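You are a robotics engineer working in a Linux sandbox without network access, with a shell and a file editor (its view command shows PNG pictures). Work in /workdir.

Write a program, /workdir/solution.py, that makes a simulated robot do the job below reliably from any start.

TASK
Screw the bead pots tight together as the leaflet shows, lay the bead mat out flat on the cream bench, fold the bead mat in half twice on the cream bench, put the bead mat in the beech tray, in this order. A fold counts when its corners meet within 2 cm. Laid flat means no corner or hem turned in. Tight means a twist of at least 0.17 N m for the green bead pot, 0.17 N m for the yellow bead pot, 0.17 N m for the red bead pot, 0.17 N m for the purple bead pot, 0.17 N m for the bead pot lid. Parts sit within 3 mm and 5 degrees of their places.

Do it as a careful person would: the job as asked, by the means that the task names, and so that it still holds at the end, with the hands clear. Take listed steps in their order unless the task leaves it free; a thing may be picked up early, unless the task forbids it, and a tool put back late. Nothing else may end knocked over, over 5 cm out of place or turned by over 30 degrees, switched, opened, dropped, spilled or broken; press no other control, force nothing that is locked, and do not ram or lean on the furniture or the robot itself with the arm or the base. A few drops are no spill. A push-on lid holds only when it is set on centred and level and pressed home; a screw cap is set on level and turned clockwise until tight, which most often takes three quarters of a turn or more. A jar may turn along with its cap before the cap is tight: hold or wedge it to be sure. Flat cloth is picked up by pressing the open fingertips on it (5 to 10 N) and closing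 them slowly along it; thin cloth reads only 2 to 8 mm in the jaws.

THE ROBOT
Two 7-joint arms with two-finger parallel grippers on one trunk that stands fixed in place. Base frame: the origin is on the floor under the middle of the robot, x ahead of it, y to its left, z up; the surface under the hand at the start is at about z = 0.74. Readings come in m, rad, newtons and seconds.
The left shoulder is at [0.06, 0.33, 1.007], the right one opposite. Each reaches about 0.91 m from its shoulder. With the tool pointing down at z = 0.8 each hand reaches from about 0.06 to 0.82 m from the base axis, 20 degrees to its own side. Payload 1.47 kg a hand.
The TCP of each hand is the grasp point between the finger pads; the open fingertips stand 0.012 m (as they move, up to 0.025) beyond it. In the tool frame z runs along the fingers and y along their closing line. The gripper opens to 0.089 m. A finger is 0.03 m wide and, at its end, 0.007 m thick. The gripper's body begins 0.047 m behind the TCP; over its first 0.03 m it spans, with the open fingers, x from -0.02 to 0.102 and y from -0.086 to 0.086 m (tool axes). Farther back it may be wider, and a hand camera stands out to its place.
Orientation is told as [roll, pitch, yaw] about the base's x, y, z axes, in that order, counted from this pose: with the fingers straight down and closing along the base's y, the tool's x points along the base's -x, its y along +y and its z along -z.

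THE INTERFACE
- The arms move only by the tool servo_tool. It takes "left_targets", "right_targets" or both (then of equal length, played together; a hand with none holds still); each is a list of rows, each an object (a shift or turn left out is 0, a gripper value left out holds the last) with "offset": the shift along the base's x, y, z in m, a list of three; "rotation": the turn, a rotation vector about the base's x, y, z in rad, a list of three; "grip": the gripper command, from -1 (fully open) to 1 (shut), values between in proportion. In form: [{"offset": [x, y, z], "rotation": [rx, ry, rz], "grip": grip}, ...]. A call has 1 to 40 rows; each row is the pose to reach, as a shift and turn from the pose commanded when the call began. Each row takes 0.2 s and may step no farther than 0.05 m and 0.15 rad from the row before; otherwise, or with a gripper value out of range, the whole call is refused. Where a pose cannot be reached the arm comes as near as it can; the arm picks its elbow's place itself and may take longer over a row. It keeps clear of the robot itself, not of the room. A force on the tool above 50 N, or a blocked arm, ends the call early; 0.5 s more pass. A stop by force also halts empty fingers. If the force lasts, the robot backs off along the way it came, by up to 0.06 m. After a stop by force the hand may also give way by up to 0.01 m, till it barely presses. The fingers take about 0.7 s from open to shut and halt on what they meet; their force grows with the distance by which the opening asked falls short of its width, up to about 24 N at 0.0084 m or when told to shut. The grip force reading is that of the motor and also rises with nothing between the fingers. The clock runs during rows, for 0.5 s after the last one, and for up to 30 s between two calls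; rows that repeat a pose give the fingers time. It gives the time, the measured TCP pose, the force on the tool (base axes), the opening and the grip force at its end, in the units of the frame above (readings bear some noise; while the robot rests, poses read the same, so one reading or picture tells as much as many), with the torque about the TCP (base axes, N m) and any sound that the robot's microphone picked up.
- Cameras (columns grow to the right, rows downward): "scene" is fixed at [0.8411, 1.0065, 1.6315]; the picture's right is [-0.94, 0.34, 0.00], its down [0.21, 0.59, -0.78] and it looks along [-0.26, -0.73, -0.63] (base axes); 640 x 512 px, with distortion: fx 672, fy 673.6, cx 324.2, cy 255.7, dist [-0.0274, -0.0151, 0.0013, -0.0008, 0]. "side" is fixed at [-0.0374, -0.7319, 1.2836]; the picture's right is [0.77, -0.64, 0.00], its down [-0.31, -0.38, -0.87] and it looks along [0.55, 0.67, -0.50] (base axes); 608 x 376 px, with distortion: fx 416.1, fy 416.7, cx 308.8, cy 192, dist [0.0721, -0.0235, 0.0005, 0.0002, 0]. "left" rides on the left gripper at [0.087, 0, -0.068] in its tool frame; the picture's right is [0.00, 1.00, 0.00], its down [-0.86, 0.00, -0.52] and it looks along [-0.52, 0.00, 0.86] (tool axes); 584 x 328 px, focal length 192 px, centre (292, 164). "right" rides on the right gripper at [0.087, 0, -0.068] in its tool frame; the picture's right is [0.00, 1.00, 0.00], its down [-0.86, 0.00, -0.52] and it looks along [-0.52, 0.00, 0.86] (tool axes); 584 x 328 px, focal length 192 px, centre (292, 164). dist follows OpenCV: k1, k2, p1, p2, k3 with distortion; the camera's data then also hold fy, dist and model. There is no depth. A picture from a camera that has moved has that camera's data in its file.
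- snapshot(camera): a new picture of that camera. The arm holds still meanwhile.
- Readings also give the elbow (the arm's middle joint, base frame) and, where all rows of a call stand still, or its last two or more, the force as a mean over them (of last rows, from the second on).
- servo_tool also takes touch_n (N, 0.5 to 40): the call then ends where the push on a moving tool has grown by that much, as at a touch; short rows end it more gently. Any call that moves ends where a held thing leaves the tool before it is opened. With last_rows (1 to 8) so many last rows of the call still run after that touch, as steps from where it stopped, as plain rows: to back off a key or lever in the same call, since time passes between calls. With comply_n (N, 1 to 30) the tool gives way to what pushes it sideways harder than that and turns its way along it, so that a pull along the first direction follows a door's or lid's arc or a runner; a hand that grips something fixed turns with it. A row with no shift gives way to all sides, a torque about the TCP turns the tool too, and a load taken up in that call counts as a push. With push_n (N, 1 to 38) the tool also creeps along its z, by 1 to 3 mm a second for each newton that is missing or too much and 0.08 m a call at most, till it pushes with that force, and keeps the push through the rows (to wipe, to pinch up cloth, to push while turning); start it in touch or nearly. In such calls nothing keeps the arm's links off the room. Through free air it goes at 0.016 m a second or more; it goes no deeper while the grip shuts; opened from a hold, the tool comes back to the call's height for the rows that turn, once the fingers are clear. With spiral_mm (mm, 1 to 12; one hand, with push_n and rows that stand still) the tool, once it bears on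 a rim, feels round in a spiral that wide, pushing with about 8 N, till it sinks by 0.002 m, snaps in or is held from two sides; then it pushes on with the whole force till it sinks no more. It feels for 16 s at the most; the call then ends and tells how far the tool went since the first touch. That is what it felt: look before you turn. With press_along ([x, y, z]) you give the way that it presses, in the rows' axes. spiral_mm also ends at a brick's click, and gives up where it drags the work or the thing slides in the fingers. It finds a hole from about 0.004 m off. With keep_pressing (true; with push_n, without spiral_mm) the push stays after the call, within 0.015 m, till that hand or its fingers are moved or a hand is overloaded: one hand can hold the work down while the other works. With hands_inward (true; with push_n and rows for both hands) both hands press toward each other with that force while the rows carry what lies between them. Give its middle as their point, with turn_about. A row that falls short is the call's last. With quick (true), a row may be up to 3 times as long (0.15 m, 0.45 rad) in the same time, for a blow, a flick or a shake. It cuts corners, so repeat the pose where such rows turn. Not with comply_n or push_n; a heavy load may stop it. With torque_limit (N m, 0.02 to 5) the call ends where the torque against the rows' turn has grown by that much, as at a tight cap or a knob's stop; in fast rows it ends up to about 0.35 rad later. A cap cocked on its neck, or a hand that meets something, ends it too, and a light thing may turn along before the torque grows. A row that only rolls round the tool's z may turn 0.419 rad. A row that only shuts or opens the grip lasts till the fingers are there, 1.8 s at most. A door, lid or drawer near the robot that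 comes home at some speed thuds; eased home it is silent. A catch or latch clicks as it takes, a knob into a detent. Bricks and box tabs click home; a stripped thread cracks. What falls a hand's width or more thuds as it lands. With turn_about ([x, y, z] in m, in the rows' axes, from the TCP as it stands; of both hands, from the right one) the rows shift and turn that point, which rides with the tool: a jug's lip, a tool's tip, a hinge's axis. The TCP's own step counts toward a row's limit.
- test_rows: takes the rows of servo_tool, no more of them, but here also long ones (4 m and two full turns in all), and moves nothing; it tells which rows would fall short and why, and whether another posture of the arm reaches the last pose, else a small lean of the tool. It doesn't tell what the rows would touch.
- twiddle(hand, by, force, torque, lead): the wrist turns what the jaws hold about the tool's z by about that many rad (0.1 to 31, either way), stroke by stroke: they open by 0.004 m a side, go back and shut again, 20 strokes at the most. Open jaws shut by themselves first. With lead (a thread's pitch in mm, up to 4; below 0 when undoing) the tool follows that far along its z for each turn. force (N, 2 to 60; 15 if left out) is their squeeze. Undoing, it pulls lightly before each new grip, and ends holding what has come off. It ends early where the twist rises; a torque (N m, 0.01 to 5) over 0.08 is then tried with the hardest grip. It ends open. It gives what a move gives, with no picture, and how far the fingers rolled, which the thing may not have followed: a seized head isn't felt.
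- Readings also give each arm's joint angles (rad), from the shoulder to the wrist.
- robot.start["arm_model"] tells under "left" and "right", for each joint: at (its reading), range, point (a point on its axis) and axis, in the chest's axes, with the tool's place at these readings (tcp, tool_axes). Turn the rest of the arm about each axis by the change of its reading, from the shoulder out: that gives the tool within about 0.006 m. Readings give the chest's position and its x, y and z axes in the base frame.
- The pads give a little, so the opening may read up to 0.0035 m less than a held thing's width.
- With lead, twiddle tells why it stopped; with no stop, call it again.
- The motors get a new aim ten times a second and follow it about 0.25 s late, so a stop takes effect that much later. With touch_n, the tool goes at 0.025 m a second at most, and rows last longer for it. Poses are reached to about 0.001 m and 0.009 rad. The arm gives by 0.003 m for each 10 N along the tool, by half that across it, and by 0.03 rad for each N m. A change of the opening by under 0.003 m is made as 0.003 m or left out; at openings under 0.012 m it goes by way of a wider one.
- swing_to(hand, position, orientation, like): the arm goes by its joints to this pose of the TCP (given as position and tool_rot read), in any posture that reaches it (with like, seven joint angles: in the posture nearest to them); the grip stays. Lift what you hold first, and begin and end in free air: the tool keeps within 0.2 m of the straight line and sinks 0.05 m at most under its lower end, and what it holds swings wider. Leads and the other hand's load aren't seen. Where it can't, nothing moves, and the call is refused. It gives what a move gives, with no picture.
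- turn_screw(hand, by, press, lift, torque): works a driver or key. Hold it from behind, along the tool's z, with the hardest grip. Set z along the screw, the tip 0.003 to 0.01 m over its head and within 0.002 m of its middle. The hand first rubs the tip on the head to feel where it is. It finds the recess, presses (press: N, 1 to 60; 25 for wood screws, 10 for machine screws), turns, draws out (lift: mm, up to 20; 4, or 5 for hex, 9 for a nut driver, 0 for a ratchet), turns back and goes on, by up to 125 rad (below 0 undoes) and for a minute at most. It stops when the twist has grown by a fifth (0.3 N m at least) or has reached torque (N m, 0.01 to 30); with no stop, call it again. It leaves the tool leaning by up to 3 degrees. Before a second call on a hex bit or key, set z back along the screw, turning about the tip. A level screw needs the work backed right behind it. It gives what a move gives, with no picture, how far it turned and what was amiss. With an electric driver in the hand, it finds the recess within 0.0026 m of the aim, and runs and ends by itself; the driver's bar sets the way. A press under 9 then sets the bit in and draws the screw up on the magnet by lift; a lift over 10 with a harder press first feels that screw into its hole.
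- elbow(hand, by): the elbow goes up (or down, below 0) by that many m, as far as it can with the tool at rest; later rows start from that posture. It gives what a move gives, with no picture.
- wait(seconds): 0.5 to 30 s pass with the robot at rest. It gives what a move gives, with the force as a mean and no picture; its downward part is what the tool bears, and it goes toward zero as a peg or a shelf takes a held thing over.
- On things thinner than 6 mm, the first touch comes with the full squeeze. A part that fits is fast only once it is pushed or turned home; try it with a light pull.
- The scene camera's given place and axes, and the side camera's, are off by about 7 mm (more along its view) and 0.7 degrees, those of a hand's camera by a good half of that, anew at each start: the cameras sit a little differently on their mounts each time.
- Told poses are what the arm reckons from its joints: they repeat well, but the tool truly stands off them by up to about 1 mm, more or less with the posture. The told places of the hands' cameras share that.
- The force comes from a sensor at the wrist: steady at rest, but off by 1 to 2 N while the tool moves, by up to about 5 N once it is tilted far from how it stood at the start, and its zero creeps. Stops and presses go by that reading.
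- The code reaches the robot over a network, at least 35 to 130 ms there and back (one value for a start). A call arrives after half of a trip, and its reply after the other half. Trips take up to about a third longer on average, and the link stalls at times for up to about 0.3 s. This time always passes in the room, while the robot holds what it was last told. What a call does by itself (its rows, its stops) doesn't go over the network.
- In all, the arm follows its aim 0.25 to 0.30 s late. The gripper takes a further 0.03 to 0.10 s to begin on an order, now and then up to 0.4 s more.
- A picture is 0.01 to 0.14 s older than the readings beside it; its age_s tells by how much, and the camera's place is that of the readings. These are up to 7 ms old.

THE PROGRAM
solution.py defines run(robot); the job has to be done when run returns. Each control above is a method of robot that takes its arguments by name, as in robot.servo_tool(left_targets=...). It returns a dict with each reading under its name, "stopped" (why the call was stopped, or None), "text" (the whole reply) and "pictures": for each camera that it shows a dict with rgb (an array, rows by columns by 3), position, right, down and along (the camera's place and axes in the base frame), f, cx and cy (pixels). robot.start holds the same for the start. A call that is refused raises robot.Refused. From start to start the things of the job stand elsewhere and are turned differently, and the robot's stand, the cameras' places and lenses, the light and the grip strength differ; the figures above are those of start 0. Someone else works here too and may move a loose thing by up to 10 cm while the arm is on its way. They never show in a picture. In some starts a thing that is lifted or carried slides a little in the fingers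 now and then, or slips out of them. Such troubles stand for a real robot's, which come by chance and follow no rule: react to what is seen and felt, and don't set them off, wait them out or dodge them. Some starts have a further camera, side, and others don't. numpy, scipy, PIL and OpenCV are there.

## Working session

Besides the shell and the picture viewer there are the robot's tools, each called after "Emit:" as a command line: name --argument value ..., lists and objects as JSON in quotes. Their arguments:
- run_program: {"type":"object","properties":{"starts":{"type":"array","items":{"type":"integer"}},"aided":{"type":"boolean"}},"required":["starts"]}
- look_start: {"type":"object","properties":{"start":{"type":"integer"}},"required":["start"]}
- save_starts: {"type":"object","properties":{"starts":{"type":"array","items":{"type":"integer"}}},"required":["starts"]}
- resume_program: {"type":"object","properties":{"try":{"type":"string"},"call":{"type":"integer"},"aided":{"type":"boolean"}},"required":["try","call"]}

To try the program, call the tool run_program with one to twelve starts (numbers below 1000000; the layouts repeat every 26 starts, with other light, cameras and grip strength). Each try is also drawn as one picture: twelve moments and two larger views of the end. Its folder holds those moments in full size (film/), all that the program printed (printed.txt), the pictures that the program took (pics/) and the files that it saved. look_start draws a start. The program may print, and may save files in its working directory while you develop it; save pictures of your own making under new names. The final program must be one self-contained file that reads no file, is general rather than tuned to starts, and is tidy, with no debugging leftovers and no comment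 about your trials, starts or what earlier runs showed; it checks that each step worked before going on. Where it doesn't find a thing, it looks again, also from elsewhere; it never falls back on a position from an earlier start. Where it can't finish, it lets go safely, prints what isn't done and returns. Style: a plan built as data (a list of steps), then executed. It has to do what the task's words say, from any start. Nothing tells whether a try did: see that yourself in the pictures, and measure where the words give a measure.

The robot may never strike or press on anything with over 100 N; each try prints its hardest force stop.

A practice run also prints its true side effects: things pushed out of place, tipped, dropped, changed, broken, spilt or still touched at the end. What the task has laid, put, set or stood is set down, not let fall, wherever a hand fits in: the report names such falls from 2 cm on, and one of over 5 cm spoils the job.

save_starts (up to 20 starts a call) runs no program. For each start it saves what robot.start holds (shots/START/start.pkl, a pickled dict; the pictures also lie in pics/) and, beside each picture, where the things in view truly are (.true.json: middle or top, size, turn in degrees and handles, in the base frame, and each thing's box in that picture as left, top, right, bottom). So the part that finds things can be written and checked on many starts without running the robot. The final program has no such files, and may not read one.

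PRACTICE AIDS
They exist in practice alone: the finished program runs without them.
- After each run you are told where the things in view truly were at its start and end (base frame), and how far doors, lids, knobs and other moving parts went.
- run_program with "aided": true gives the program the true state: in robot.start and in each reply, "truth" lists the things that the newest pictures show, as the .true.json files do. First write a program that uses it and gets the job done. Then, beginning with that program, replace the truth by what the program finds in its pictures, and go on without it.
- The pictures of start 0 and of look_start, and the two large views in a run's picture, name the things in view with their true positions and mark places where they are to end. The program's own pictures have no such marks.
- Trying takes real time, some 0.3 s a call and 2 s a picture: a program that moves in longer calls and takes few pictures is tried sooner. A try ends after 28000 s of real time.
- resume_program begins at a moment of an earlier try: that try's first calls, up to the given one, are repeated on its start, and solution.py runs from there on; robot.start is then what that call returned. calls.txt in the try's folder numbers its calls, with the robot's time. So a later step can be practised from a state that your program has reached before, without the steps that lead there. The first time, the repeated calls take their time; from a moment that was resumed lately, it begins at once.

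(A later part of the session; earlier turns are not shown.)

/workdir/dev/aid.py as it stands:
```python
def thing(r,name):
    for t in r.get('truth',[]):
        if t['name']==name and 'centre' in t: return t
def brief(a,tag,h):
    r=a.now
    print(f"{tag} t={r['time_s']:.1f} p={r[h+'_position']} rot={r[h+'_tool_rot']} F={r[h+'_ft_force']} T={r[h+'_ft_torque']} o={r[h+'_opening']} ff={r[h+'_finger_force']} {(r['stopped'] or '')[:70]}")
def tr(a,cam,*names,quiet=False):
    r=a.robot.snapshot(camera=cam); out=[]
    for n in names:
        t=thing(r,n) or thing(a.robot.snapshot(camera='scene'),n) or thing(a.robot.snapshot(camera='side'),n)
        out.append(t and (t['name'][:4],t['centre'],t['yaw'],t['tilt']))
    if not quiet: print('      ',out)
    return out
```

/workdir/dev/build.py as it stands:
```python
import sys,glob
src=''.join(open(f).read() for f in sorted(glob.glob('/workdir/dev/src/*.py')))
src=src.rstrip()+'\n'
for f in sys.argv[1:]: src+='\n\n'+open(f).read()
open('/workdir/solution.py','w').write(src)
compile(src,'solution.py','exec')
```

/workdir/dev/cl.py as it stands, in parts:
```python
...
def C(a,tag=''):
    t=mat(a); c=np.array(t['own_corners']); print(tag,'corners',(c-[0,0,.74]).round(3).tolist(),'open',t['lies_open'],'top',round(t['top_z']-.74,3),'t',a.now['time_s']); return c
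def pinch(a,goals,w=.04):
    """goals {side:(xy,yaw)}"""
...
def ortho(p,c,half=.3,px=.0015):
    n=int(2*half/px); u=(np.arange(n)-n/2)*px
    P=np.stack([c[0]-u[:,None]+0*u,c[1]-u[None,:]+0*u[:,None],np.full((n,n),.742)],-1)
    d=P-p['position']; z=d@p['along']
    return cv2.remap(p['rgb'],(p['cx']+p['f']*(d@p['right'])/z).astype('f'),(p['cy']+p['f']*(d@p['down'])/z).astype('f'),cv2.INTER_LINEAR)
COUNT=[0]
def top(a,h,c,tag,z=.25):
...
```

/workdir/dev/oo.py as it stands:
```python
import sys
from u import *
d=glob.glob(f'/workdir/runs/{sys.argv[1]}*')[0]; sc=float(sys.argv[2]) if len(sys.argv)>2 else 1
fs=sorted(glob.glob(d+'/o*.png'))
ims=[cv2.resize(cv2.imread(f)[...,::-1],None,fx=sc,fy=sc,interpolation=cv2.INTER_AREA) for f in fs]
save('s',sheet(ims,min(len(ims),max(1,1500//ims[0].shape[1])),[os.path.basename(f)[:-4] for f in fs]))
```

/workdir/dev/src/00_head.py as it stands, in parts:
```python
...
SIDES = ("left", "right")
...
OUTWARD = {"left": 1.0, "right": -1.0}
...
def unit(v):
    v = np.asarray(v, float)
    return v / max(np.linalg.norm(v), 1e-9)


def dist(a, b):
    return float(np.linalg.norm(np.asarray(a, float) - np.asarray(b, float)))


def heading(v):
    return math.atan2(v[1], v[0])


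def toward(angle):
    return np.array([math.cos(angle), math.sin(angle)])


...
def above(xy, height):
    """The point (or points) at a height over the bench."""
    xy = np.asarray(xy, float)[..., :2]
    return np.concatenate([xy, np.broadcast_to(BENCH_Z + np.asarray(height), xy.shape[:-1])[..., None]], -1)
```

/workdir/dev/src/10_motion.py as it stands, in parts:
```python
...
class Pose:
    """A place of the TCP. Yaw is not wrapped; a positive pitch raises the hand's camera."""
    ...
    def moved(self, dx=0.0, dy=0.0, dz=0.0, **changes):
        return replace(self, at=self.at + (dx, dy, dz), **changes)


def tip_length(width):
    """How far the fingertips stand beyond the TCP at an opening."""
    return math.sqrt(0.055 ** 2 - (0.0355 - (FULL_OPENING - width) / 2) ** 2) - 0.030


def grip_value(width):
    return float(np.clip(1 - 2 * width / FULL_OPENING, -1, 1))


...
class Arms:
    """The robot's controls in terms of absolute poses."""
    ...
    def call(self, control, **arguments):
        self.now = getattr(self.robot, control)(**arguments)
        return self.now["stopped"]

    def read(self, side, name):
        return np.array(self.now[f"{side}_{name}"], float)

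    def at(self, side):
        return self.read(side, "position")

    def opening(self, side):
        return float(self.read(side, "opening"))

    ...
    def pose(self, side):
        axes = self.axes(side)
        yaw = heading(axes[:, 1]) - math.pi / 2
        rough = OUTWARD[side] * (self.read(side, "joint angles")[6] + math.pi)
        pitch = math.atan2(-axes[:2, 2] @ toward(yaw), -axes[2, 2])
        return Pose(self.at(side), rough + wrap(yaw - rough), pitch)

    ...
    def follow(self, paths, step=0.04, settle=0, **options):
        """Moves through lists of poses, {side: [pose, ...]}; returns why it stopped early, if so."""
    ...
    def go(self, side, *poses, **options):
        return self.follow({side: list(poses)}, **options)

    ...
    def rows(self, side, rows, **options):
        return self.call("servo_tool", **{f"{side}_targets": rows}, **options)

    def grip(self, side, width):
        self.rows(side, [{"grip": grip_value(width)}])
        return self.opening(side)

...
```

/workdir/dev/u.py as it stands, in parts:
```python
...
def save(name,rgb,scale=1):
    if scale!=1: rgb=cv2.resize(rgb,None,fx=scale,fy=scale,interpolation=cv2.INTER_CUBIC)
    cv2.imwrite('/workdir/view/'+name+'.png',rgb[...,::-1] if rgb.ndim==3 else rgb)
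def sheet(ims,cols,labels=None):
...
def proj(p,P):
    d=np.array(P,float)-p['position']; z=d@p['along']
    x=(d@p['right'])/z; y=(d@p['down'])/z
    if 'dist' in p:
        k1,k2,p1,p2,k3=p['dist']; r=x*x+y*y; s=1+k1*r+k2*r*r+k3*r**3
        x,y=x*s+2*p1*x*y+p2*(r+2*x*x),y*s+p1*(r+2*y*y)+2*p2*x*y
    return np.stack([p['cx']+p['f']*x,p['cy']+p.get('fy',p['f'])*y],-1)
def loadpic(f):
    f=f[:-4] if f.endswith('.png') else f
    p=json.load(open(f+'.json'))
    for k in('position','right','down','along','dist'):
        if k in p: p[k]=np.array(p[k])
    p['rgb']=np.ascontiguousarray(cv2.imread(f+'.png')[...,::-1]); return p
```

Emit:
resume_program --try "runs/011_start22" --call 78 --aided true

```text
start 22: the program ran to its end; ended at 199 s after 28 calls; force stops 0; side effects: none; picture: runs/014_start22/film.png
truly, at the start (base frame, m): blue bead pot middle [0.556, -0.064, 0.756], turned 85.0 degrees; green bead pot middle [0.535, -0.203, 0.756], turned 103.0 degrees; yellow bead pot middle [0.604, 0.233, 0.756], turned -150.0 degrees; red bead pot middle [0.469, -0.09, 0.756], turned 167.0 degrees; purple bead pot middle [0.525, 0.021, 0.756], turned -99.0 degrees; bead pot lid middle [0.536, 0.145, 0.747], turned -20.0 degrees; bead mat middle [0.373, 0.22, 0.755], its own corners [[0.402, 0.361, 0.742], [0.403, 0.237, 0.742], [0.378, 0.174, 0.778], [0.469, 0.24, 0.741]], 31% lying open; cream bench top [0.537, -0.09, 0.74], turned -90.0 degrees; beech tray top [0.418, -0.386, 0.745], turned -90.0 degrees; bead pot leaflet middle [0.73, -0.076, 0.873], turned -90.0 degrees; beech tray middle [0.418, -0.386, 0.752], turned -90.0 degrees
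truly, at the end (base frame, m): blue bead pot middle [0.679, 0.44, 0.756], turned -87.0 degrees; green bead pot middle [0.679, 0.44, 0.782], turned 71.0 degrees; yellow bead pot middle [0.679, 0.44, 0.808], turned -54.0 degrees; red bead pot middle [0.679, 0.44, 0.834], turned -155.0 degrees; purple bead pot middle [0.749, 0.331, 0.756], turned -98.0 degrees; bead pot lid middle [0.739, 0.229, 0.747], turned -21.0 degrees; bead mat middle [0.389, 0.17, 0.75], its own corners [[0.261, 0.22, 0.741], [0.362, 0.122, 0.741], [0.386, 0.029, 0.741], [0.43, 0.231, 0.749]], 45% lying open; cream bench top [0.537, -0.09, 0.74], turned -90.0 degrees; beech tray top [0.418, -0.386, 0.745], turned -90.0 degrees; bead pot leaflet middle [0.73, -0.076, 0.873], turned -90.0 degrees
swing t=149.2 p=[0.4196, 0.2997, 0.9493] rot=[0.002, 0.003, 0.002] F=[0.1, -0.1, 0.0] T=[0.02, 0.02, -0.01] o=0.0699 ff=0.2 
[ 1.147 -0.611 -0.93   2.41  -0.522  1.182 -2.611]
start corners [[0.402, 0.361, 0.002], [0.403, 0.237, 0.002], [0.378, 0.174, 0.038], [0.469, 0.24, 0.001]] open 0.31 top 0.046 t 149.2
pinched t=157.7 p=[0.4055, 0.3429, 0.7665] rot=[-0.002, -0.006, 0.001] F=[-0.3, -1.1, 6.9] T=[-0.06, 0.03, 0.0] o=0.0023 ff=25.6 
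hung corners [[0.404, 0.001, 0.424], [0.366, 0.072, 0.132], [0.412, -0.084, 0.039], [0.402, 0.023, 0.201]] open 0.14 top 0.438 t 162.5
dragged corners [[0.422, 0.271, 0.004], [0.379, 0.035, 0.001], [0.39, -0.069, 0.001], [0.428, 0.136, 0.001]] open 0.49 top 0.045 t 172.1
pinched t=180.6 p=[0.3929, -0.05, 0.7668] rot=[0.004, -0.007, -0.005] F=[-0.7, -0.4, 6.9] T=[-0.03, -0.1, -0.01] o=0.0 ff=20.8 
d 0.3213029722862831
w0.3 t=181.7 p=[0.4193, 0.2561, 0.8195] rot=[0.0, 0.0, 0.0] F=[-0.3, 0.1, -0.4] T=[-0.02, -0.03, -0.01] o=0.0023 ff=25.8 stopped in row 3 (right hand): the held thing left the tool; the comma
 t=181.7 p=[0.397, -0.0614, 0.8131] rot=[0.002, -0.003, -0.004] F=[0.1, -0.2, 0.1] T=[0.02, 0.02, 0.01] o=0.0 ff=21.3 stopped in row 3 (right hand): the held thing left the tool; the comma
w0.32 t=184.8 p=[0.4197, 0.2093, 1.0002] rot=[-0.002, 0.0, 0.0] F=[-0.2, 0.2, -0.7] T=[-0.05, -0.03, 0.0] o=0.0023 ff=26.1 
 t=184.8 p=[0.4202, -0.1098, 0.9998] rot=[0.002, -0.003, -0.005] F=[-0.3, 0.1, -0.1] T=[-0.01, -0.04, 0.0] o=0.0 ff=21.3 
w0.335 t=186.0 p=[0.42, 0.2178, 0.9999] rot=[-0.002, 0.0, 0.0] F=[0.1, 0.1, -0.2] T=[-0.03, 0.01, 0.01] o=0.0023 ff=25.7 
 t=186.0 p=[0.4195, -0.1177, 1.0004] rot=[-0.002, 0.005, 0.004] F=[-0.3, 0.1, 0.1] T=[0.0, -0.04, 0.0] o=0.0 ff=21.1 
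w0.345 t=187.2 p=[0.4205, 0.2226, 1.0] rot=[-0.002, 0.0, 0.0] F=[0.1, 0.0, -0.2] T=[0.0, 0.01, 0.0] o=0.0023 ff=26.1 
 t=187.2 p=[0.4204, -0.1226, 0.9996] rot=[0.001, -0.003, 0.004] F=[-0.4, 0.1, 0.1] T=[-0.01, -0.06, 0.01] o=0.0 ff=21.1 
diag corners [[0.423, 0.223, 0.234], [0.353, 0.119, 0.001], [0.386, 0.016, 0.001], [0.424, 0.26, 0.013]] open 0.35 top 0.248 t 187.2
M corners [[0.261, 0.22, 0.001], [0.362, 0.122, 0.001], [0.386, 0.029, 0.001], [0.43, 0.231, 0.009]] open 0.45 top 0.045 t 197.6
```

```bash
cd /workdir/dev; python3 oo.py 014
```

```text
(no output)
```

View /workdir/view/s.png

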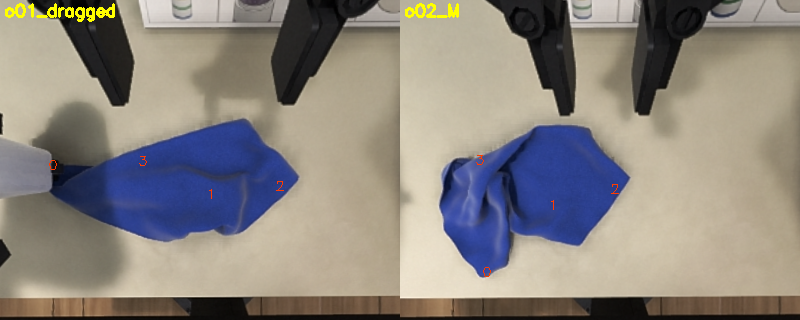

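```bash
cd /workdir; tail -32 runs/014_start22/calls.txt | cut -c1-50 | tr '\n' ';'; ls runs/014_start22/pics; python3 - <<'E'
import sys; sys.path.insert(0,'dev')
from u import *
fs=sorted(glob.glob('runs/014_start22/pics/*.png'))
rt=[f for f in fs if 'right' in f]; sc=[f for f in fs if 'scene' in f]
p=loadpic(rt[0]); c=proj(p,[0.39,-0.069,.741]); im=cv2.resize(p['rgb'],None,fx=4,fy=4,interpolation=cv2.INTER_CUBIC)
for q in ([0.39,-0.069,.741],[0.379, 0.035, .741],[0.428, 0.136, .741]): cv2.circle(im,tuple((proj(p,q)*4+1.5).astype(int)),3,(255,0,0),-1)
c=(c*4).astype(int); a=im[c[1]-220:c[1]+180,c[0]-500:c[0]+120]
p=loadpic(sc[1]); im=cv2.resize(p['rgb'],None,fx=2,fy=2,interpolation=cv2.INTER_CUBIC)
for q in np.array([[0.404, 0.001, 0.424], [0.366, 0.072, 0.132], [0.412, -0.084, 0.039], [0.402, 0.023, 0.201]])+[0,0,.74]: cv2.circle(im,tuple((proj(p,q)*2).astype(int)),3,(255,0,0),-1)
c=(proj(p,[.4,0,.97])*2).astype(int); b=im[max(0,c[1]-250):c[1]+250,c[0]-200:c[0]+200]
save('s',sheet([a,b],2))
E
```

```text
75 142.3 s servo_tool;76 143.4 s servo_tool;77 143.5 s snapshot;78 144.6 s wait;79 145.7 s wait;80 149.2 s swing_to;81 149.3 s snapshot;82 150.8 s servo_tool;83 152.1 s servo_tool;84 153.6 s servo_tool;85 157.7 s servo_tool;86 159.3 s servo_tool;87 162.5 s servo_tool;88 162.5 s snapshot;89 167.8 s servo_tool;90 172.1 s servo_tool;91 172.1 s snapshot;92 174.8 s servo_tool;93 175.8 s servo_tool;94 177.4 s servo_tool;95 180.6 s servo_tool;96 181.7 s servo_tool;97 184.8 s servo_tool;98 186.0 s servo_tool;99 187.2 s servo_tool;100 187.3 s snapshot;101 191.1 s servo_tool;102 193.0 s servo_tool;103 194.4 s servo_tool;104 197.6 s servo_tool;105 197.6 s snapshot;106 198.7 s wait;106_scene.json
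106_scene.png
114_scene.json
114_scene.png
118_right.json
118_right.png
128_scene.json
128_scene.png
134_right.json
134_right.png
```

View /workdir/view/s.png

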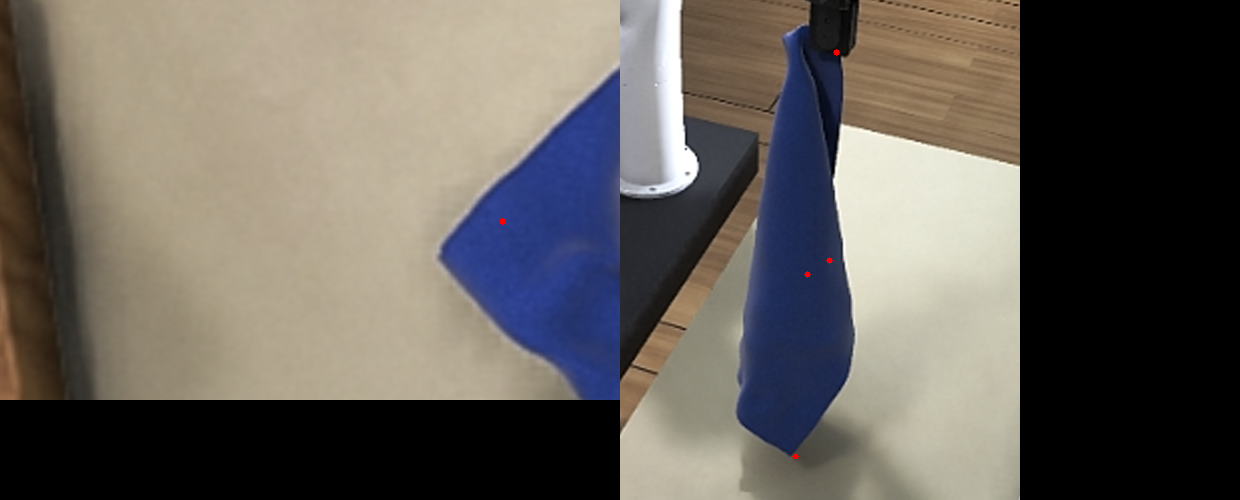

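```bash
cd /workdir; cat > dev/exp.py <<'E'
def run(robot):
    a=Arms(robot); a.call('wait',seconds=.5); M=np.array([.43,.12])
    a.go('left',Pose(above((.42,-.05),.46),0)); brief(a,'up','left')
    a.go('left',Pose(above((.42,.05),.39),0),Pose(above((.42,.36),.06),0),step=.03)
    c=top(a,'right',M,'dragged')
    u=unit(c[0][:2]-c[2][:2]); p=c[2][:2]+.03*u
    pinch(a,{'right':(p,heading(u)-math.pi)},.05)
    a.go('right',a.pose('right').moved(dz=.035),step=.01); brief(a,'lift','right'); C(a)
    y=a.pose('right').yaw
    for w in(.28,.32,.335,.345):
        a.follow({'left':[Pose(above((.42,.1+w/2),.26),0)],'right':[Pose(above((.42,.1-w/2),.26),y)]},step=.02,settle=2); brief(a,f'w{w}','left'); brief(a,'','right')
    C(a,'diag'); w=.335
    a.follow({s:[Pose(above((x,.1+OUTWARD[s]*w/2),h),a.pose(s).yaw) for x,h in((.54,.26),(.34,.045),(.31,.035))] for s in SIDES},step=.03)
    a.follow({s:[a.pose(s).moved(width=.03),a.pose(s).moved(width=.03),a.pose(s).moved(dz=.12,dy=OUTWARD[s]*.1,width=.03)] for s in SIDES})
    a.go('left',Pose(np.array([.33,.42,1.]),0))
    c=top(a,'right',M,'M')
    a.call('wait',seconds=.5)
E
python3 dev/build.py dev/aid.py dev/cl.py dev/exp.py
```

```text
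(no output)
```

Emit:
resume_program --try "runs/014_start22" --call 87 --aided true

```text
start 22: the program ran to its end; ended at 209 s after 22 calls; force stops 0; side effects: none; picture: runs/015_start22/film.png
truly, at the start (base frame, m): blue bead pot middle [0.556, -0.064, 0.756], turned 85.0 degrees; green bead pot middle [0.535, -0.203, 0.756], turned 103.0 degrees; yellow bead pot middle [0.604, 0.233, 0.756], turned -150.0 degrees; red bead pot middle [0.469, -0.09, 0.756], turned 167.0 degrees; purple bead pot middle [0.525, 0.021, 0.756], turned -99.0 degrees; bead pot lid middle [0.536, 0.145, 0.747], turned -20.0 degrees; bead mat middle [0.373, 0.22, 0.755], its own corners [[0.402, 0.361, 0.742], [0.403, 0.237, 0.742], [0.378, 0.174, 0.778], [0.469, 0.24, 0.741]], 31% lying open; cream bench top [0.537, -0.09, 0.74], turned -90.0 degrees; beech tray top [0.418, -0.386, 0.745], turned -90.0 degrees; bead pot leaflet middle [0.73, -0.076, 0.873], turned -90.0 degrees; beech tray middle [0.418, -0.386, 0.752], turned -90.0 degrees
truly, at the end (base frame, m): blue bead pot middle [0.679, 0.44, 0.756], turned -87.0 degrees; green bead pot middle [0.679, 0.44, 0.782], turned 71.0 degrees; yellow bead pot middle [0.679, 0.44, 0.808], turned -54.0 degrees; red bead pot middle [0.679, 0.44, 0.834], turned -155.0 degrees; purple bead pot middle [0.749, 0.331, 0.756], turned -98.0 degrees; bead pot lid middle [0.739, 0.229, 0.747], turned -21.0 degrees; bead mat middle [0.362, 0.107, 0.747], its own corners [[0.289, 0.298, 0.762], [0.465, 0.048, 0.741], [0.286, -0.092, 0.757], [0.488, 0.18, 0.741]], 55% lying open; cream bench top [0.537, -0.09, 0.74], turned -90.0 degrees; beech tray top [0.418, -0.386, 0.745], turned -90.0 degrees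; bead pot leaflet middle [0.73, -0.076, 0.873], turned -90.0 degrees
up t=164.6 p=[0.4206, -0.0499, 1.2002] rot=[-0.002, 0.0, 0.0] F=[0.1, -0.1, -0.5] T=[-0.01, 0.02, 0.0] o=0.0023 ff=25.7 
dragged corners [[0.422, 0.361, 0.035], [0.404, 0.174, 0.001], [0.424, -0.025, 0.001], [0.412, 0.155, 0.017]] open 0.48 top 0.049 t 173.2
pinched t=187.8 p=[0.4246, 0.0061, 0.7668] rot=[0.002, 0.0, -1.564] F=[-0.7, -0.1, 6.4] T=[0.04, -0.02, 0.0] o=0.0023 ff=26.2 
lift t=189.2 p=[0.4238, 0.0049, 0.7982] rot=[-0.005, -0.003, -1.564] F=[-0.5, 0.2, -0.1] T=[-0.02, -0.08, 0.0] o=0.0023 ff=25.9 
 corners [[0.422, 0.361, 0.035], [0.402, 0.173, 0.001], [0.425, -0.021, 0.056], [0.411, 0.154, 0.016]] open 0.42 top 0.056 t 189.2
w0.28 t=192.7 p=[0.4198, 0.2399, 0.9997] rot=[-0.002, 0.0, 0.0] F=[0.1, 0.2, -0.3] T=[-0.04, 0.01, 0.01] o=0.0023 ff=25.8 
 t=192.7 p=[0.4199, -0.0395, 0.9995] rot=[0.002, -0.002, -1.564] F=[-0.3, 0.1, -0.1] T=[-0.01, -0.04, 0.0] o=0.0023 ff=25.8 
w0.32 t=194.1 p=[0.4205, 0.2603, 0.9998] rot=[-0.002, 0.0, 0.0] F=[-0.1, -0.2, -0.1] T=[0.01, -0.02, 0.0] o=0.0023 ff=25.7 
 t=194.1 p=[0.4202, -0.06, 1.0006] rot=[-0.002, 0.005, -1.564] F=[-0.4, 0.3, -0.1] T=[-0.03, -0.06, 0.0] o=0.0023 ff=25.5 
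w0.335 t=195.4 p=[0.42, 0.2673, 1.0009] rot=[-0.002, 0.0, 0.0] F=[0.0, 0.0, -0.2] T=[-0.03, 0.0, 0.01] o=0.0023 ff=26.2 
 t=195.4 p=[0.4198, -0.0678, 0.9993] rot=[0.002, -0.002, -1.564] F=[-0.2, 0.4, 0.1] T=[-0.03, -0.03, 0.01] o=0.0023 ff=25.9 
w0.345 t=196.6 p=[0.4199, 0.2727, 0.9993] rot=[0.007, 0.003, 0.0] F=[-0.1, 0.0, -0.3] T=[-0.04, -0.03, -0.01] o=0.0023 ff=25.6 
 t=196.6 p=[0.42, -0.0721, 1.0002] rot=[0.002, -0.004, -1.564] F=[-0.2, 0.3, 0.1] T=[-0.01, -0.03, 0.0] o=0.0023 ff=26.2 
diag corners [[0.423, 0.273, 0.234], [0.409, 0.037, 0.045], [0.421, -0.098, 0.258], [0.428, 0.169, 0.035]] open 0.22 top 0.258 t 196.6
M corners [[0.289, 0.298, 0.022], [0.465, 0.048, 0.001], [0.286, -0.092, 0.017], [0.488, 0.18, 0.001]] open 0.55 top 0.04 t 207.7
```

```bash
cd /workdir/dev; python3 oo.py 015
```

```text
(no output)
```

View /workdir/view/s.png

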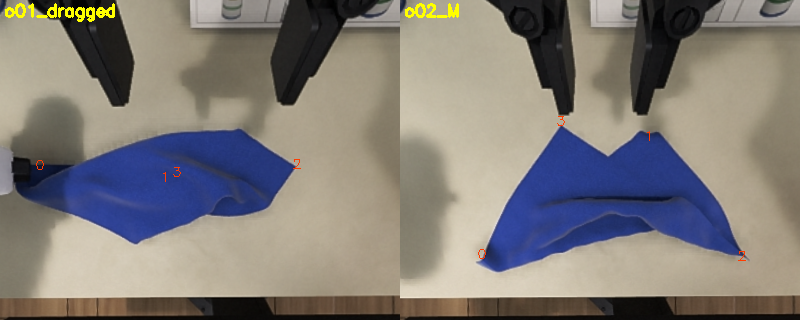

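```bash
cd /workdir; tail -1 runs/015_start22/calls.txt; cat >> dev/cl.py <<'E'
def near_yaw(s,p,y,cur):
    return min([y+k*math.pi for k in range(-4,5)],key=lambda v:abs(v-cur))
def sides(c): return [round(dist(c[i],c[(i+1)%4]),3) for i in range(4)]
def release(a,hands,w=.05):
    for s in hands: a.go(s,a.pose(s).moved(dz=-.02),step=.004,touch_n=2)
    n=5
    a.call('servo_tool',push_n=2,**{s+'_targets':[{'grip':1+(grip_value(w)-1)*(i+1)/n} for i in range(n)]+[{}] for s in hands})
    a.follow({s:[a.pose(s).moved(dz=.08)] for s in hands},step=.02)
def relay(a,c,iL,iR,mode,yc=.08,x0=.237,inset=.022):
    g={}
    for s,i,j in(('left',iL,iR),('right',iR,iL)):
        k=(2*i-j)%4
        e1=unit(c[j][:2]-c[i][:2]); e2=unit(c[k][:2]-c[i][:2])
        hem=heading(c[iL][:2]-c[iR][:2])
        p=c[i][:2]+unit(e1+e2)*inset*1.414
        y={'along':hem-math.pi/2,'across':hem,'diag':heading(e1+e2)}[mode]
        g[s]=(p,near_yaw(s,p,y,OUTWARD[s]*.8))
    pinch(a,g,.05 if mode=='diag' else .04)
    turn=math.pi/2-hem; Y={s:g[s][1]+turn for s in SIDES}; print(Y)
    a.follow({s:[a.pose(s).moved(dz=.08)] for s in SIDES},step=.02)
    for w in(.26,.28,.29,.30,.31):
        a.follow({s:[Pose(above((x0+.03,yc+OUTWARD[s]*w/2),.30),Y[s])] for s in SIDES},step=.03,settle=3); print(w,a.read('left','ft_force'),a.read('right','ft_force'),a.opening('left'),a.opening('right'))
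        if a.read('right','ft_force')[1]-a.read('left','ft_force')[1]>1.5: break
    C(a,'hung')
    a.follow({s:[Pose(above((x0+x,yc+OUTWARD[s]*w/2),h),Y[s]) for x,h in((-.02,.28),(.26,.045),(.31,.035))] for s in SIDES},step=.025)
    release(a,SIDES)
    a.go('left',Pose(np.array([.33,.42,1.]),0))
    c=top(a,'right',np.array([x0+.19,yc]),mode); print(sides(c)); return c
E
cat > dev/exp.py <<'E'
def run(robot):
    a=Arms(robot); a.call('wait',seconds=.5)
    c=C(a)
    c=relay(a,c,3,2,'diag')
    c=relay(a,c,3,2,'along')
    c=relay(a,c,3,2,'across')
    a.call('wait',seconds=.5)
E
python3 dev/build.py dev/aid.py dev/cl.py dev/exp.py
```

```text
109 208.9 s wait
```

Emit:
resume_program --try "runs/015_start22" --call 109 --aided true

```text
start 22: the program ran to its end; ended at 346 s after 60 calls; force stops 0; side effects: none; picture: runs/016_start22/film.png
truly, at the start (base frame, m): blue bead pot middle [0.556, -0.064, 0.756], turned 85.0 degrees; green bead pot middle [0.535, -0.203, 0.756], turned 103.0 degrees; yellow bead pot middle [0.604, 0.233, 0.756], turned -150.0 degrees; red bead pot middle [0.469, -0.09, 0.756], turned 167.0 degrees; purple bead pot middle [0.525, 0.021, 0.756], turned -99.0 degrees; bead pot lid middle [0.536, 0.145, 0.747], turned -20.0 degrees; bead mat middle [0.373, 0.22, 0.755], its own corners [[0.402, 0.361, 0.742], [0.403, 0.237, 0.742], [0.378, 0.174, 0.778], [0.469, 0.24, 0.741]], 31% lying open; cream bench top [0.537, -0.09, 0.74], turned -90.0 degrees; beech tray top [0.418, -0.386, 0.745], turned -90.0 degrees; bead pot leaflet middle [0.73, -0.076, 0.873], turned -90.0 degrees; beech tray middle [0.418, -0.386, 0.752], turned -90.0 degrees
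truly, at the end (base frame, m): blue bead pot middle [0.679, 0.44, 0.756], turned -87.0 degrees; green bead pot middle [0.679, 0.44, 0.782], turned 71.0 degrees; yellow bead pot middle [0.679, 0.44, 0.808], turned -54.0 degrees; red bead pot middle [0.679, 0.44, 0.834], turned -155.0 degrees; purple bead pot middle [0.749, 0.331, 0.756], turned -98.0 degrees; bead pot lid middle [0.739, 0.229, 0.747], turned -21.0 degrees; bead mat middle [0.45, 0.082, 0.742], its own corners [[0.325, 0.254, 0.741], [0.347, -0.092, 0.753], [0.531, -0.092, 0.741], [0.569, 0.256, 0.741]], 90% lying open; cream bench top [0.537, -0.09, 0.74], turned -90.0 degrees; beech tray top [0.418, -0.386, 0.745], turned -90.0 degrees; bead pot leaflet middle [0.73, -0.076, 0.873], turned -90.0 degrees
.017], [0.488, 0.18, 0.001]] open 0.55 top 0.04 t 209.9
pinched t=227.3 p=[0.4594, 0.1726, 0.7666] rot=[0.0, 0.007, 0.201] F=[-0.2, 0.2, 6.2] T=[-0.02, -0.01, -0.01] o=0.0023 ff=26.0 
pinched t=227.3 p=[0.3077, -0.0696, 0.7652] rot=[0.0, 0.002, -2.344] F=[-1.7, -0.3, 6.9] T=[0.0, -0.01, -0.02] o=0.0032 ff=7.7 
{'left': 0.8371722012929903, 'right': -1.7049327823961378}
0.26 [-0.1  0.1 -0.1] [-0.4  0.2 -0.1] 0.0023 0.0032
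0.28 [ 0.  -0.1  0. ] [-0.3  0.3 -0.1] 0.0023 0.0032
0.29 [ 0.  -0.6 -0.2] [-0.4  0.7  0.1] 0.0023 0.0032
0.3 [ 0.3 -3.3  0.4] [-0.4  3.7 -0.1] 0.0023 0.0032
hung corners [[0.263, 0.267, 0.088], [0.258, -0.051, 0.084], [0.265, -0.083, 0.288], [0.284, 0.249, 0.292]] open 0.17 top 0.299 t 237.1
diag corners [[0.333, 0.259, 0.001], [0.375, -0.083, 0.013], [0.554, -0.09, 0.001], [0.572, 0.255, 0.003]] open 0.87 top 0.025 t 255.2
[0.345, 0.18, 0.345, 0.239]
pinched t=271.8 p=[0.551, 0.2302, 0.7668] rot=[-0.011, -0.011, -0.058] F=[-1.0, -3.5, 7.5] T=[-0.21, -0.02, -0.02] o=0.0099 ff=24.9 
pinched t=271.8 p=[0.5338, -0.0629, 0.7671] rot=[0.011, -0.007, -0.047] F=[0.5, 3.9, 5.7] T=[0.12, -0.11, 0.04] o=0.0028 ff=7.4 
{'left': 0.0, 'right': 0.0}
0.26 [-0.1  0.1 -0.3] [-0.3  0.  -0.1] 0.0028 0.0021
0.28 [ 0.  -0.3  0.1] [-0.4  0.1  0.2] 0.0028 0.0021
0.29 [-0.2 -2.1  0. ] [-0.4  2.   0. ] 0.0028 0.0021
hung corners [[0.226, 0.276, 0.099], [0.278, -0.062, 0.055], [0.311, -0.077, 0.296], [0.293, 0.226, 0.276]] open 0.23 top 0.296 t 280.5
along corners [[0.326, 0.249, 0.001], [0.361, -0.096, 0.013], [0.592, -0.083, 0.016], [0.577, 0.245, 0.001]] open 0.95 top 0.016 t 296.8
[0.347, 0.231, 0.329, 0.251]
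pinched t=316.4 p=[0.5563, 0.2227, 0.7665] rot=[-0.003, -0.008, 1.618] F=[-0.5, 0.3, 7.8] T=[-0.05, 0.03, 0.0] o=0.0032 ff=4.0 
pinched t=316.4 p=[0.5703, -0.0612, 0.7666] rot=[0.002, 0.004, -1.524] F=[-1.6, -0.6, 8.3] T=[0.0, -0.04, 0.0] o=0.0032 ff=4.4 
{'left': 1.5707963267948966, 'right': -1.5707963267948966}
0.26 [0.3 0.5 0.2] [-0.3  0.   0.1] 0.0032 0.0028
0.28 [0.  0.  0.2] [-0.1  0.1  0.1] 0.0032 0.0028
0.29 [ 0.   0.1 -0.2] [-0.4  0.1  0. ] 0.0032 0.0028
0.3 [0.  0.1 0.2] [-0.2  0.2  0.1] 0.0032 0.0028
0.31 [-0.2 -0.3  0.3] [-0.3  0.7 -0.1] 0.0028 0.0028
hung corners [[0.265, 0.251, 0.05], [0.266, -0.092, 0.071], [0.268, -0.091, 0.272], [0.271, 0.258, 0.27]] open 0.09 top 0.29 t 327.4
across corners [[0.325, 0.254, 0.001], [0.347, -0.092, 0.013], [0.531, -0.092, 0.001], [0.569, 0.256, 0.001]] open 0.9 top 0.018 t 345.1
[0.347, 0.184, 0.35, 0.244]
```

```bash
cd /workdir/dev; python3 oo.py 016
```

```text
(no output)
```

View /workdir/view/s.png

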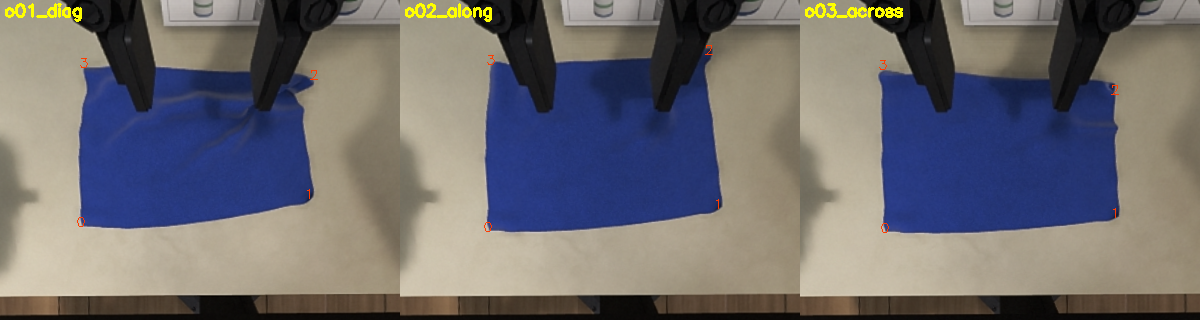

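```bash
cd /workdir; tail -1 runs/016_start22/calls.txt; grep -n snapshot runs/016_start22/calls.txt | tail -8 | tr '\n' ';'; cat > dev/exp.py <<'E'
def run(robot):
    a=Arms(robot); a.call('wait',seconds=.5)
    c=C(a)
    for i,y in((1,0.),(2,0.),(1,-1.5)):
        a.go('right',Pose(above(c[i][:2]+.0*toward(y),.06),y,0,.088)); r=robot.snapshot(camera='right'); p=r['pictures']['right']
        COUNT[0]+=1; cv2.imwrite(f'o{COUNT[0]:02d}_c{i}.png',cv2.resize(p['rgb'][60:260,172:412,::-1],None,fx=2,fy=2,interpolation=cv2.INTER_CUBIC))
E
python3 dev/build.py dev/aid.py dev/cl.py dev/exp.py
```

```text
169 346.3 s wait
108:108 207.8 s snapshot;111:111 210.0 s snapshot;122:122 237.2 s snapshot;130:130 255.3 s snapshot;140:140 280.6 s snapshot;148:148 296.8 s snapshot;160:160 327.5 s snapshot;168:168 345.2 s snapshot;
```

Emit:
resume_program --try "runs/016_start22" --call 169 --aided true

```text
start 22: the program ran to its end; ended at 355 s after 8 calls; force stops 0; side effects: none; picture: runs/017_start22/film.png
truly, at the start (base frame, m): blue bead pot middle [0.556, -0.064, 0.756], turned 85.0 degrees; green bead pot middle [0.535, -0.203, 0.756], turned 103.0 degrees; yellow bead pot middle [0.604, 0.233, 0.756], turned -150.0 degrees; red bead pot middle [0.469, -0.09, 0.756], turned 167.0 degrees; purple bead pot middle [0.525, 0.021, 0.756], turned -99.0 degrees; bead pot lid middle [0.536, 0.145, 0.747], turned -20.0 degrees; bead mat middle [0.373, 0.22, 0.755], its own corners [[0.402, 0.361, 0.742], [0.403, 0.237, 0.742], [0.378, 0.174, 0.778], [0.469, 0.24, 0.741]], 31% lying open; cream bench top [0.537, -0.09, 0.74], turned -90.0 degrees; beech tray top [0.418, -0.386, 0.745], turned -90.0 degrees; bead pot leaflet middle [0.73,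 -0.076, 0.873], turned -90.0 degrees; beech tray middle [0.418, -0.386, 0.752], turned -90.0 degrees
truly, at the end (base frame, m): blue bead pot middle [0.679, 0.44, 0.756], turned -87.0 degrees; green bead pot middle [0.679, 0.44, 0.782], turned 71.0 degrees; yellow bead pot middle [0.679, 0.44, 0.808], turned -54.0 degrees; red bead pot middle [0.679, 0.44, 0.834], turned -155.0 degrees; purple bead pot middle [0.749, 0.331, 0.756], turned -98.0 degrees; bead pot lid middle [0.739, 0.229, 0.747], turned -21.0 degrees; bead mat middle [0.45, 0.082, 0.742], its own corners [[0.325, 0.254, 0.741], [0.347, -0.092, 0.753], [0.531, -0.092, 0.741], [0.569, 0.256, 0.741]], 90% lying open; cream bench top [0.537, -0.09, 0.74], turned -90.0 degrees; beech tray top [0.418, -0.386, 0.745], turned -90.0 degrees; beech tray middle [0.418, -0.386, 0.752], turned -90.0 degrees; bead pot leaflet middle [0.73, -0.076, 0.873], turned -90.0 degrees
 corners [[0.325, 0.254, 0.001], [0.347, -0.092, 0.013], [0.531, -0.092, 0.001], [0.569, 0.256, 0.001]] open 0.9 top 0.018 t 347.4
```

```bash
cd /workdir/dev; python3 oo.py 017
```

```text
(no output)
```

View /workdir/view/s.png

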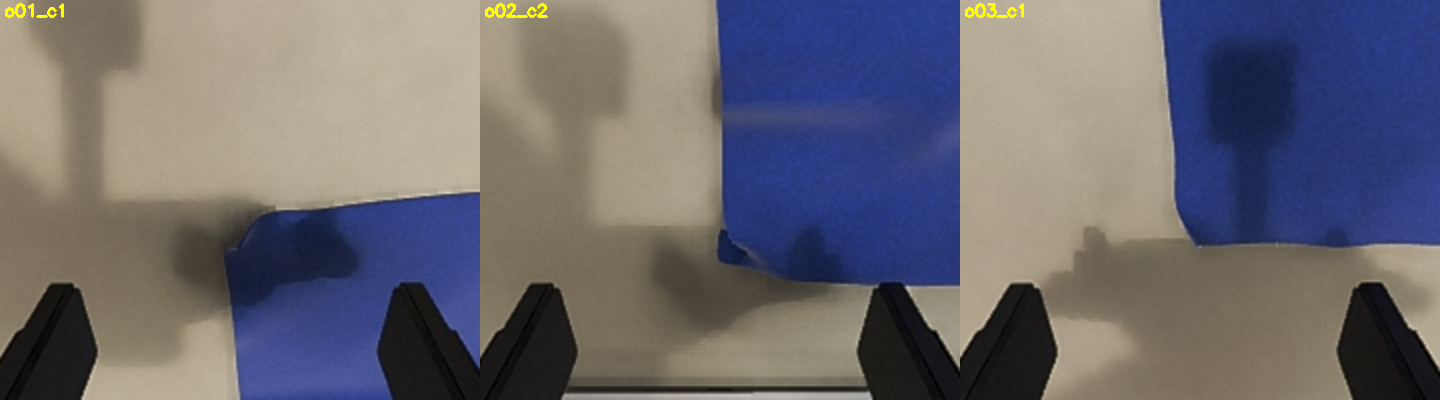

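```bash
cd /workdir; cat >> dev/cl.py <<'E'
def close(a,h,p,y,tag):
    a.go(h,Pose(above(p,.06),y,0,.088)); r=a.robot.snapshot(camera=h); q=r['pictures'][h]
    COUNT[0]+=1; cv2.imwrite(f'o{COUNT[0]:02d}_{tag}.png',cv2.resize(q['rgb'][85:235,212:372,::-1],None,fx=2,fy=2,interpolation=cv2.INTER_CUBIC))
    t=thing(r,'bead mat'); c=np.array(t['own_corners']); print(tag,(c-[0,0,.74]).round(3).tolist(),t['lies_open'],round(t['top_z']-.74,3),a.now['time_s']); return c
E
cat > dev/exp.py <<'E'
def run(robot):
    a=Arms(robot); h='right'
    c=np.array([[0.325, 0.254, 0.741], [0.347, -0.092, 0.753], [0.531, -0.092, 0.741], [0.569, 0.256, 0.741]])
    p=c[1][:2]; u=unit([-1,-1]); y=heading(u)+math.pi/2
    c=close(a,h,p,y,'before')
    # press with shut fingers
    a.go(h,Pose(above(p,.05),y,0,0)); a.grip(h,0); a.go(h,Pose(above(p,.024),y),step=.01); brief(a,'press',h)
    a.rows(h,[{}]*4,push_n=4); brief(a,'press',h); C(a,'pressed')
    c=close(a,h,p,y,'pressed')
    # spread
    p=c[1][:2]; w0,w1=.012,.06
    q=p-u*.022
    a.go(h,Pose(above(q,.05),y,0,w0)); a.go(h,Pose(above(q,.026),y,0,w0),step=.01)
    a.rows(h,[{'grip':grip_value(w0+(w1-w0)*t),'offset':[*(u*(w1-w0)/2*t),0]} for t in np.linspace(0,1,8)],push_n=3); brief(a,'spread',h); C(a,'spread')
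    c=close(a,h,p,y,'spread')
    a.call('wait',seconds=3); c=close(a,h,p,y,'waited')
E
python3 dev/build.py dev/aid.py dev/cl.py dev/exp.py
```

```text
(no output)
```

Emit:
resume_program --try "runs/016_start22" --call 169 --aided true

```text
start 22: the program ran to its end; ended at 365 s after 18 calls; force stops 0; side effects: none; picture: runs/018_start22/film.png
truly, at the start (base frame, m): blue bead pot middle [0.556, -0.064, 0.756], turned 85.0 degrees; green bead pot middle [0.535, -0.203, 0.756], turned 103.0 degrees; yellow bead pot middle [0.604, 0.233, 0.756], turned -150.0 degrees; red bead pot middle [0.469, -0.09, 0.756], turned 167.0 degrees; purple bead pot middle [0.525, 0.021, 0.756], turned -99.0 degrees; bead pot lid middle [0.536, 0.145, 0.747], turned -20.0 degrees; bead mat middle [0.373, 0.22, 0.755], its own corners [[0.402, 0.361, 0.742], [0.403, 0.237, 0.742], [0.378, 0.174, 0.778], [0.469, 0.24, 0.741]], 31% lying open; cream bench top [0.537, -0.09, 0.74], turned -90.0 degrees; beech tray top [0.418, -0.386, 0.745], turned -90.0 degrees; bead pot leaflet middle [0.73, -0.076, 0.873], turned -90.0 degrees; beech tray middle [0.418, -0.386, 0.752], turned -90.0 degrees
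truly, at the end (base frame, m): blue bead pot middle [0.679, 0.44, 0.756], turned -87.0 degrees; green bead pot middle [0.679, 0.44, 0.782], turned 71.0 degrees; yellow bead pot middle [0.679, 0.44, 0.808], turned -54.0 degrees; red bead pot middle [0.679, 0.44, 0.834], turned -155.0 degrees; purple bead pot middle [0.749, 0.331, 0.756], turned -98.0 degrees; bead pot lid middle [0.739, 0.229, 0.747], turned -21.0 degrees; bead mat middle [0.45, 0.082, 0.742], its own corners [[0.325, 0.254, 0.741], [0.34, -0.097, 0.75], [0.531, -0.092, 0.741], [0.569, 0.256, 0.741]], 90% lying open; cream bench top [0.537, -0.09, 0.74], turned -90.0 degrees; beech tray top [0.418, -0.386, 0.745], turned -90.0 degrees; beech tray middle [0.418, -0.386, 0.752], turned -90.0 degrees; bead pot leaflet middle [0.73, -0.076, 0.873], turned -90.0 degrees
before [[0.325, 0.254, 0.001], [0.347, -0.092, 0.013], [0.531, -0.092, 0.001], [0.569, 0.256, 0.001]] 0.9 0.018 348.3
press t=351.9 p=[0.3475, -0.0905, 0.766] rot=[0.0, -0.002, -0.786] F=[-1.1, -0.9, 5.9] T=[0.01, -0.01, 0.01] o=0.0 ff=21.0 
press t=353.3 p=[0.3473, -0.0907, 0.766] rot=[0.004, -0.002, -0.786] F=[-0.5, 0.0, 5.1] T=[0.04, -0.01, 0.01] o=0.0 ff=21.0 
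pressed corners [[0.325, 0.254, 0.001], [0.346, -0.093, 0.0], [0.531, -0.092, 0.001], [0.569, 0.256, 0.001]] open 0.89 top 0.018 t 353.3
pressed [[0.325, 0.254, 0.001], [0.345, -0.094, 0.009], [0.531, -0.092, 0.001], [0.569, 0.256, 0.001]] 0.9 0.018 354.8
spread t=359.7 p=[0.3437, -0.095, 0.7634] rot=[-0.002, 0.002, -0.785] F=[-0.4, 0.1, 0.5] T=[0.0, -0.06, 0.0] o=0.06 ff=0.4 
spread corners [[0.325, 0.254, 0.001], [0.339, -0.097, 0.01], [0.531, -0.092, 0.001], [0.569, 0.256, 0.001]] open 0.9 top 0.018 t 359.7
spread [[0.325, 0.254, 0.001], [0.34, -0.097, 0.01], [0.531, -0.092, 0.001], [0.569, 0.256, 0.001]] 0.9 0.018 360.6
waited [[0.325, 0.254, 0.001], [0.34, -0.097, 0.01], [0.531, -0.092, 0.001], [0.569, 0.256, 0.001]] 0.9 0.018 365.1
```

```bash
cd /workdir/dev; python3 oo.py 018
```

```text
(no output)
```

View /workdir/view/s.png

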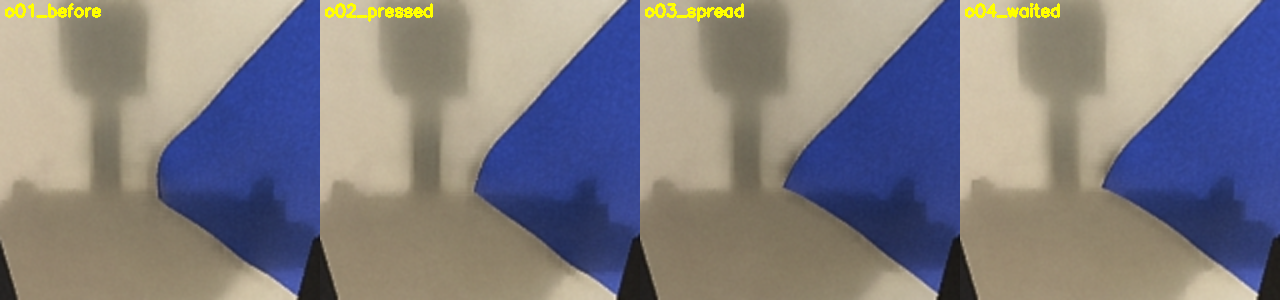

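```bash
cd /workdir; cat >> dev/cl.py <<'E'
def pinch2(a,goals,w=.04,force=7):
    """goals {side:(xy of the finger that stays, direction to the other finger, yaw)}"""
    a.follow({s:[Pose(above(p+d*w/2,h),y,0,w) for h in(.06,tip_length(w)+.004)] for s,(p,d,y) in goals.items()},settle=1)
    n=6
    a.call('servo_tool',push_n=force,**{s+'_targets':[{}]*3+[{'grip':grip_value(w*(1-t)),'offset':[*(-d*w/2*t),0]} for t in np.r_[np.arange(1,n+1)/n,1]] for s,(p,d,y) in goals.items()})
    for s in goals: brief(a,'pinched',s)
def release2(a,dirs,w=.05,force=2,h=.026):
    a.follow({s:[replace(a.pose(s),at=above(a.at(s),h))] for s in dirs},step=.01)
    n=5
    a.call('servo_tool',push_n=force,**{s+'_targets':[{}]*2+[{'grip':grip_value(w*t),'offset':[*(d*w/2*t),0]} for t in np.r_[np.arange(1,n+1)/n,1]] for s,d in dirs.items()})
    for s in dirs: brief(a,'released',s)
    a.follow({s:[a.pose(s).moved(dz=.08)] for s in dirs},step=.03)
def edge_pinch(a,c,iL,iR,w=.04,inset=.018,edge=.004):
    g={}; hem=heading(c[iL][:2]-c[iR][:2])
    for s,i,j in(('left',iL,iR),('right',iR,iL)):
        k=(2*i-j)%4
        e1=unit(c[j][:2]-c[i][:2]); e2=unit(c[k][:2]-c[i][:2])
        g[s]=(c[i][:2]+e1*(w+edge)+e2*inset,-e1,hem-math.pi/2)
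    pinch2(a,g,w); return dist(a.at('left'),a.at('right'))
def relay2(a,c,iL,iR,sign,yc=.08,x0=.237,**k):
    w=edge_pinch(a,c,iL,iR,**k)
    a.follow({s:[a.pose(s).moved(dz=.05)] for s in SIDES},step=.02)
    xs=(x0-.0,x0+.26,x0+.30) if sign>0 else (x0+.33,x0+.08,x0+.05)
    for w in(w,w+.007,w+.014,w+.021,w+.028):
        a.follow({s:[Pose(above((xs[0],yc+OUTWARD[s]*w/2),.29),0)] for s in SIDES},step=.04,settle=2); print(round(w,3),a.read('left','ft_force'),a.read('right','ft_force'),a.opening('left'),a.opening('right'))
        if a.read('right','ft_force')[1]-a.read('left','ft_force')[1]>1.2: break
    C(a,'hung')
    a.follow({s:[Pose(above((x,yc+OUTWARD[s]*w/2),h),0) for x,h in((xs[1],.045),(xs[2],.03))] for s in SIDES},step=.03)
    release2(a,{s:np.array([0,OUTWARD[s]]) for s in SIDES})
    return view(a,f'relay{sign}')
def view(a,tag,M=np.array([.42,.08])):
    a.go('left',Pose(np.array([.36,.42,.95]),0))
    a.go('right',Pose(above(M+[.12,0],.27),0,.35,.088))
    r=a.robot.snapshot(camera='right'); p=r['pictures']['right']
    im=ortho(p,M,.24,.0012); t=thing(r,'bead mat')
    for k,q in enumerate(t['own_corners']):
        cv2.circle(im,(int(200-(q[1]-M[1])/.0012),int(200-(q[0]-M[0])/.0012)),2,[(255,0,0),(0,255,0),(255,255,0),(255,255,255)][k],-1)
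    COUNT[0]+=1; cv2.imwrite(f'o{COUNT[0]:02d}_{tag}.png',im[50:350,15:385,::-1])
    c=np.array(t['own_corners']); print(tag,(c-[0,0,.74]).round(3).tolist(),'open',t['lies_open'],'top',round(t['top_z']-.74,3),'t',a.now['time_s'],sides(c)); return c
E
cat > dev/exp.py <<'E'
def run(robot):
    a=Arms(robot)
    c=np.array([[0.325, 0.254, 0.741], [0.347, -0.092, 0.753], [0.531, -0.092, 0.741], [0.569, 0.256, 0.741]])
    c=relay2(a,c,0,1,-1)
    c=relay2(a,c,3,2,1)
    a.call('wait',seconds=.5)
    # fold near edge onto far edge
    w=edge_pinch(a,c,0,1)
    P={s:a.at(s)[:2] for s in SIDES}; T={}
    for s,i,j in(('left',0,3),('right',1,2)):
        T[s]=P[s]+unit(c[j][:2]-c[i][:2])*(dist(c[j][:2],c[i][:2])-2*.018)
    a.follow({s:[Pose(above(P[s]+(T[s]-P[s])*(1-math.cos(t))/2,.030+.085*math.sin(t)),a.pose(s).yaw) for t in np.linspace(0,math.pi,11)[1:]] for s in SIDES},step=.03,settle=1)
    C(a,'over')
    release2(a,{s:np.array([0,OUTWARD[s]]) for s in SIDES},h=.030)
    c=view(a,'fold1')
    a.call('wait',seconds=.5)
E
python3 dev/build.py dev/aid.py dev/cl.py dev/exp.py
```

```text
(no output)
```

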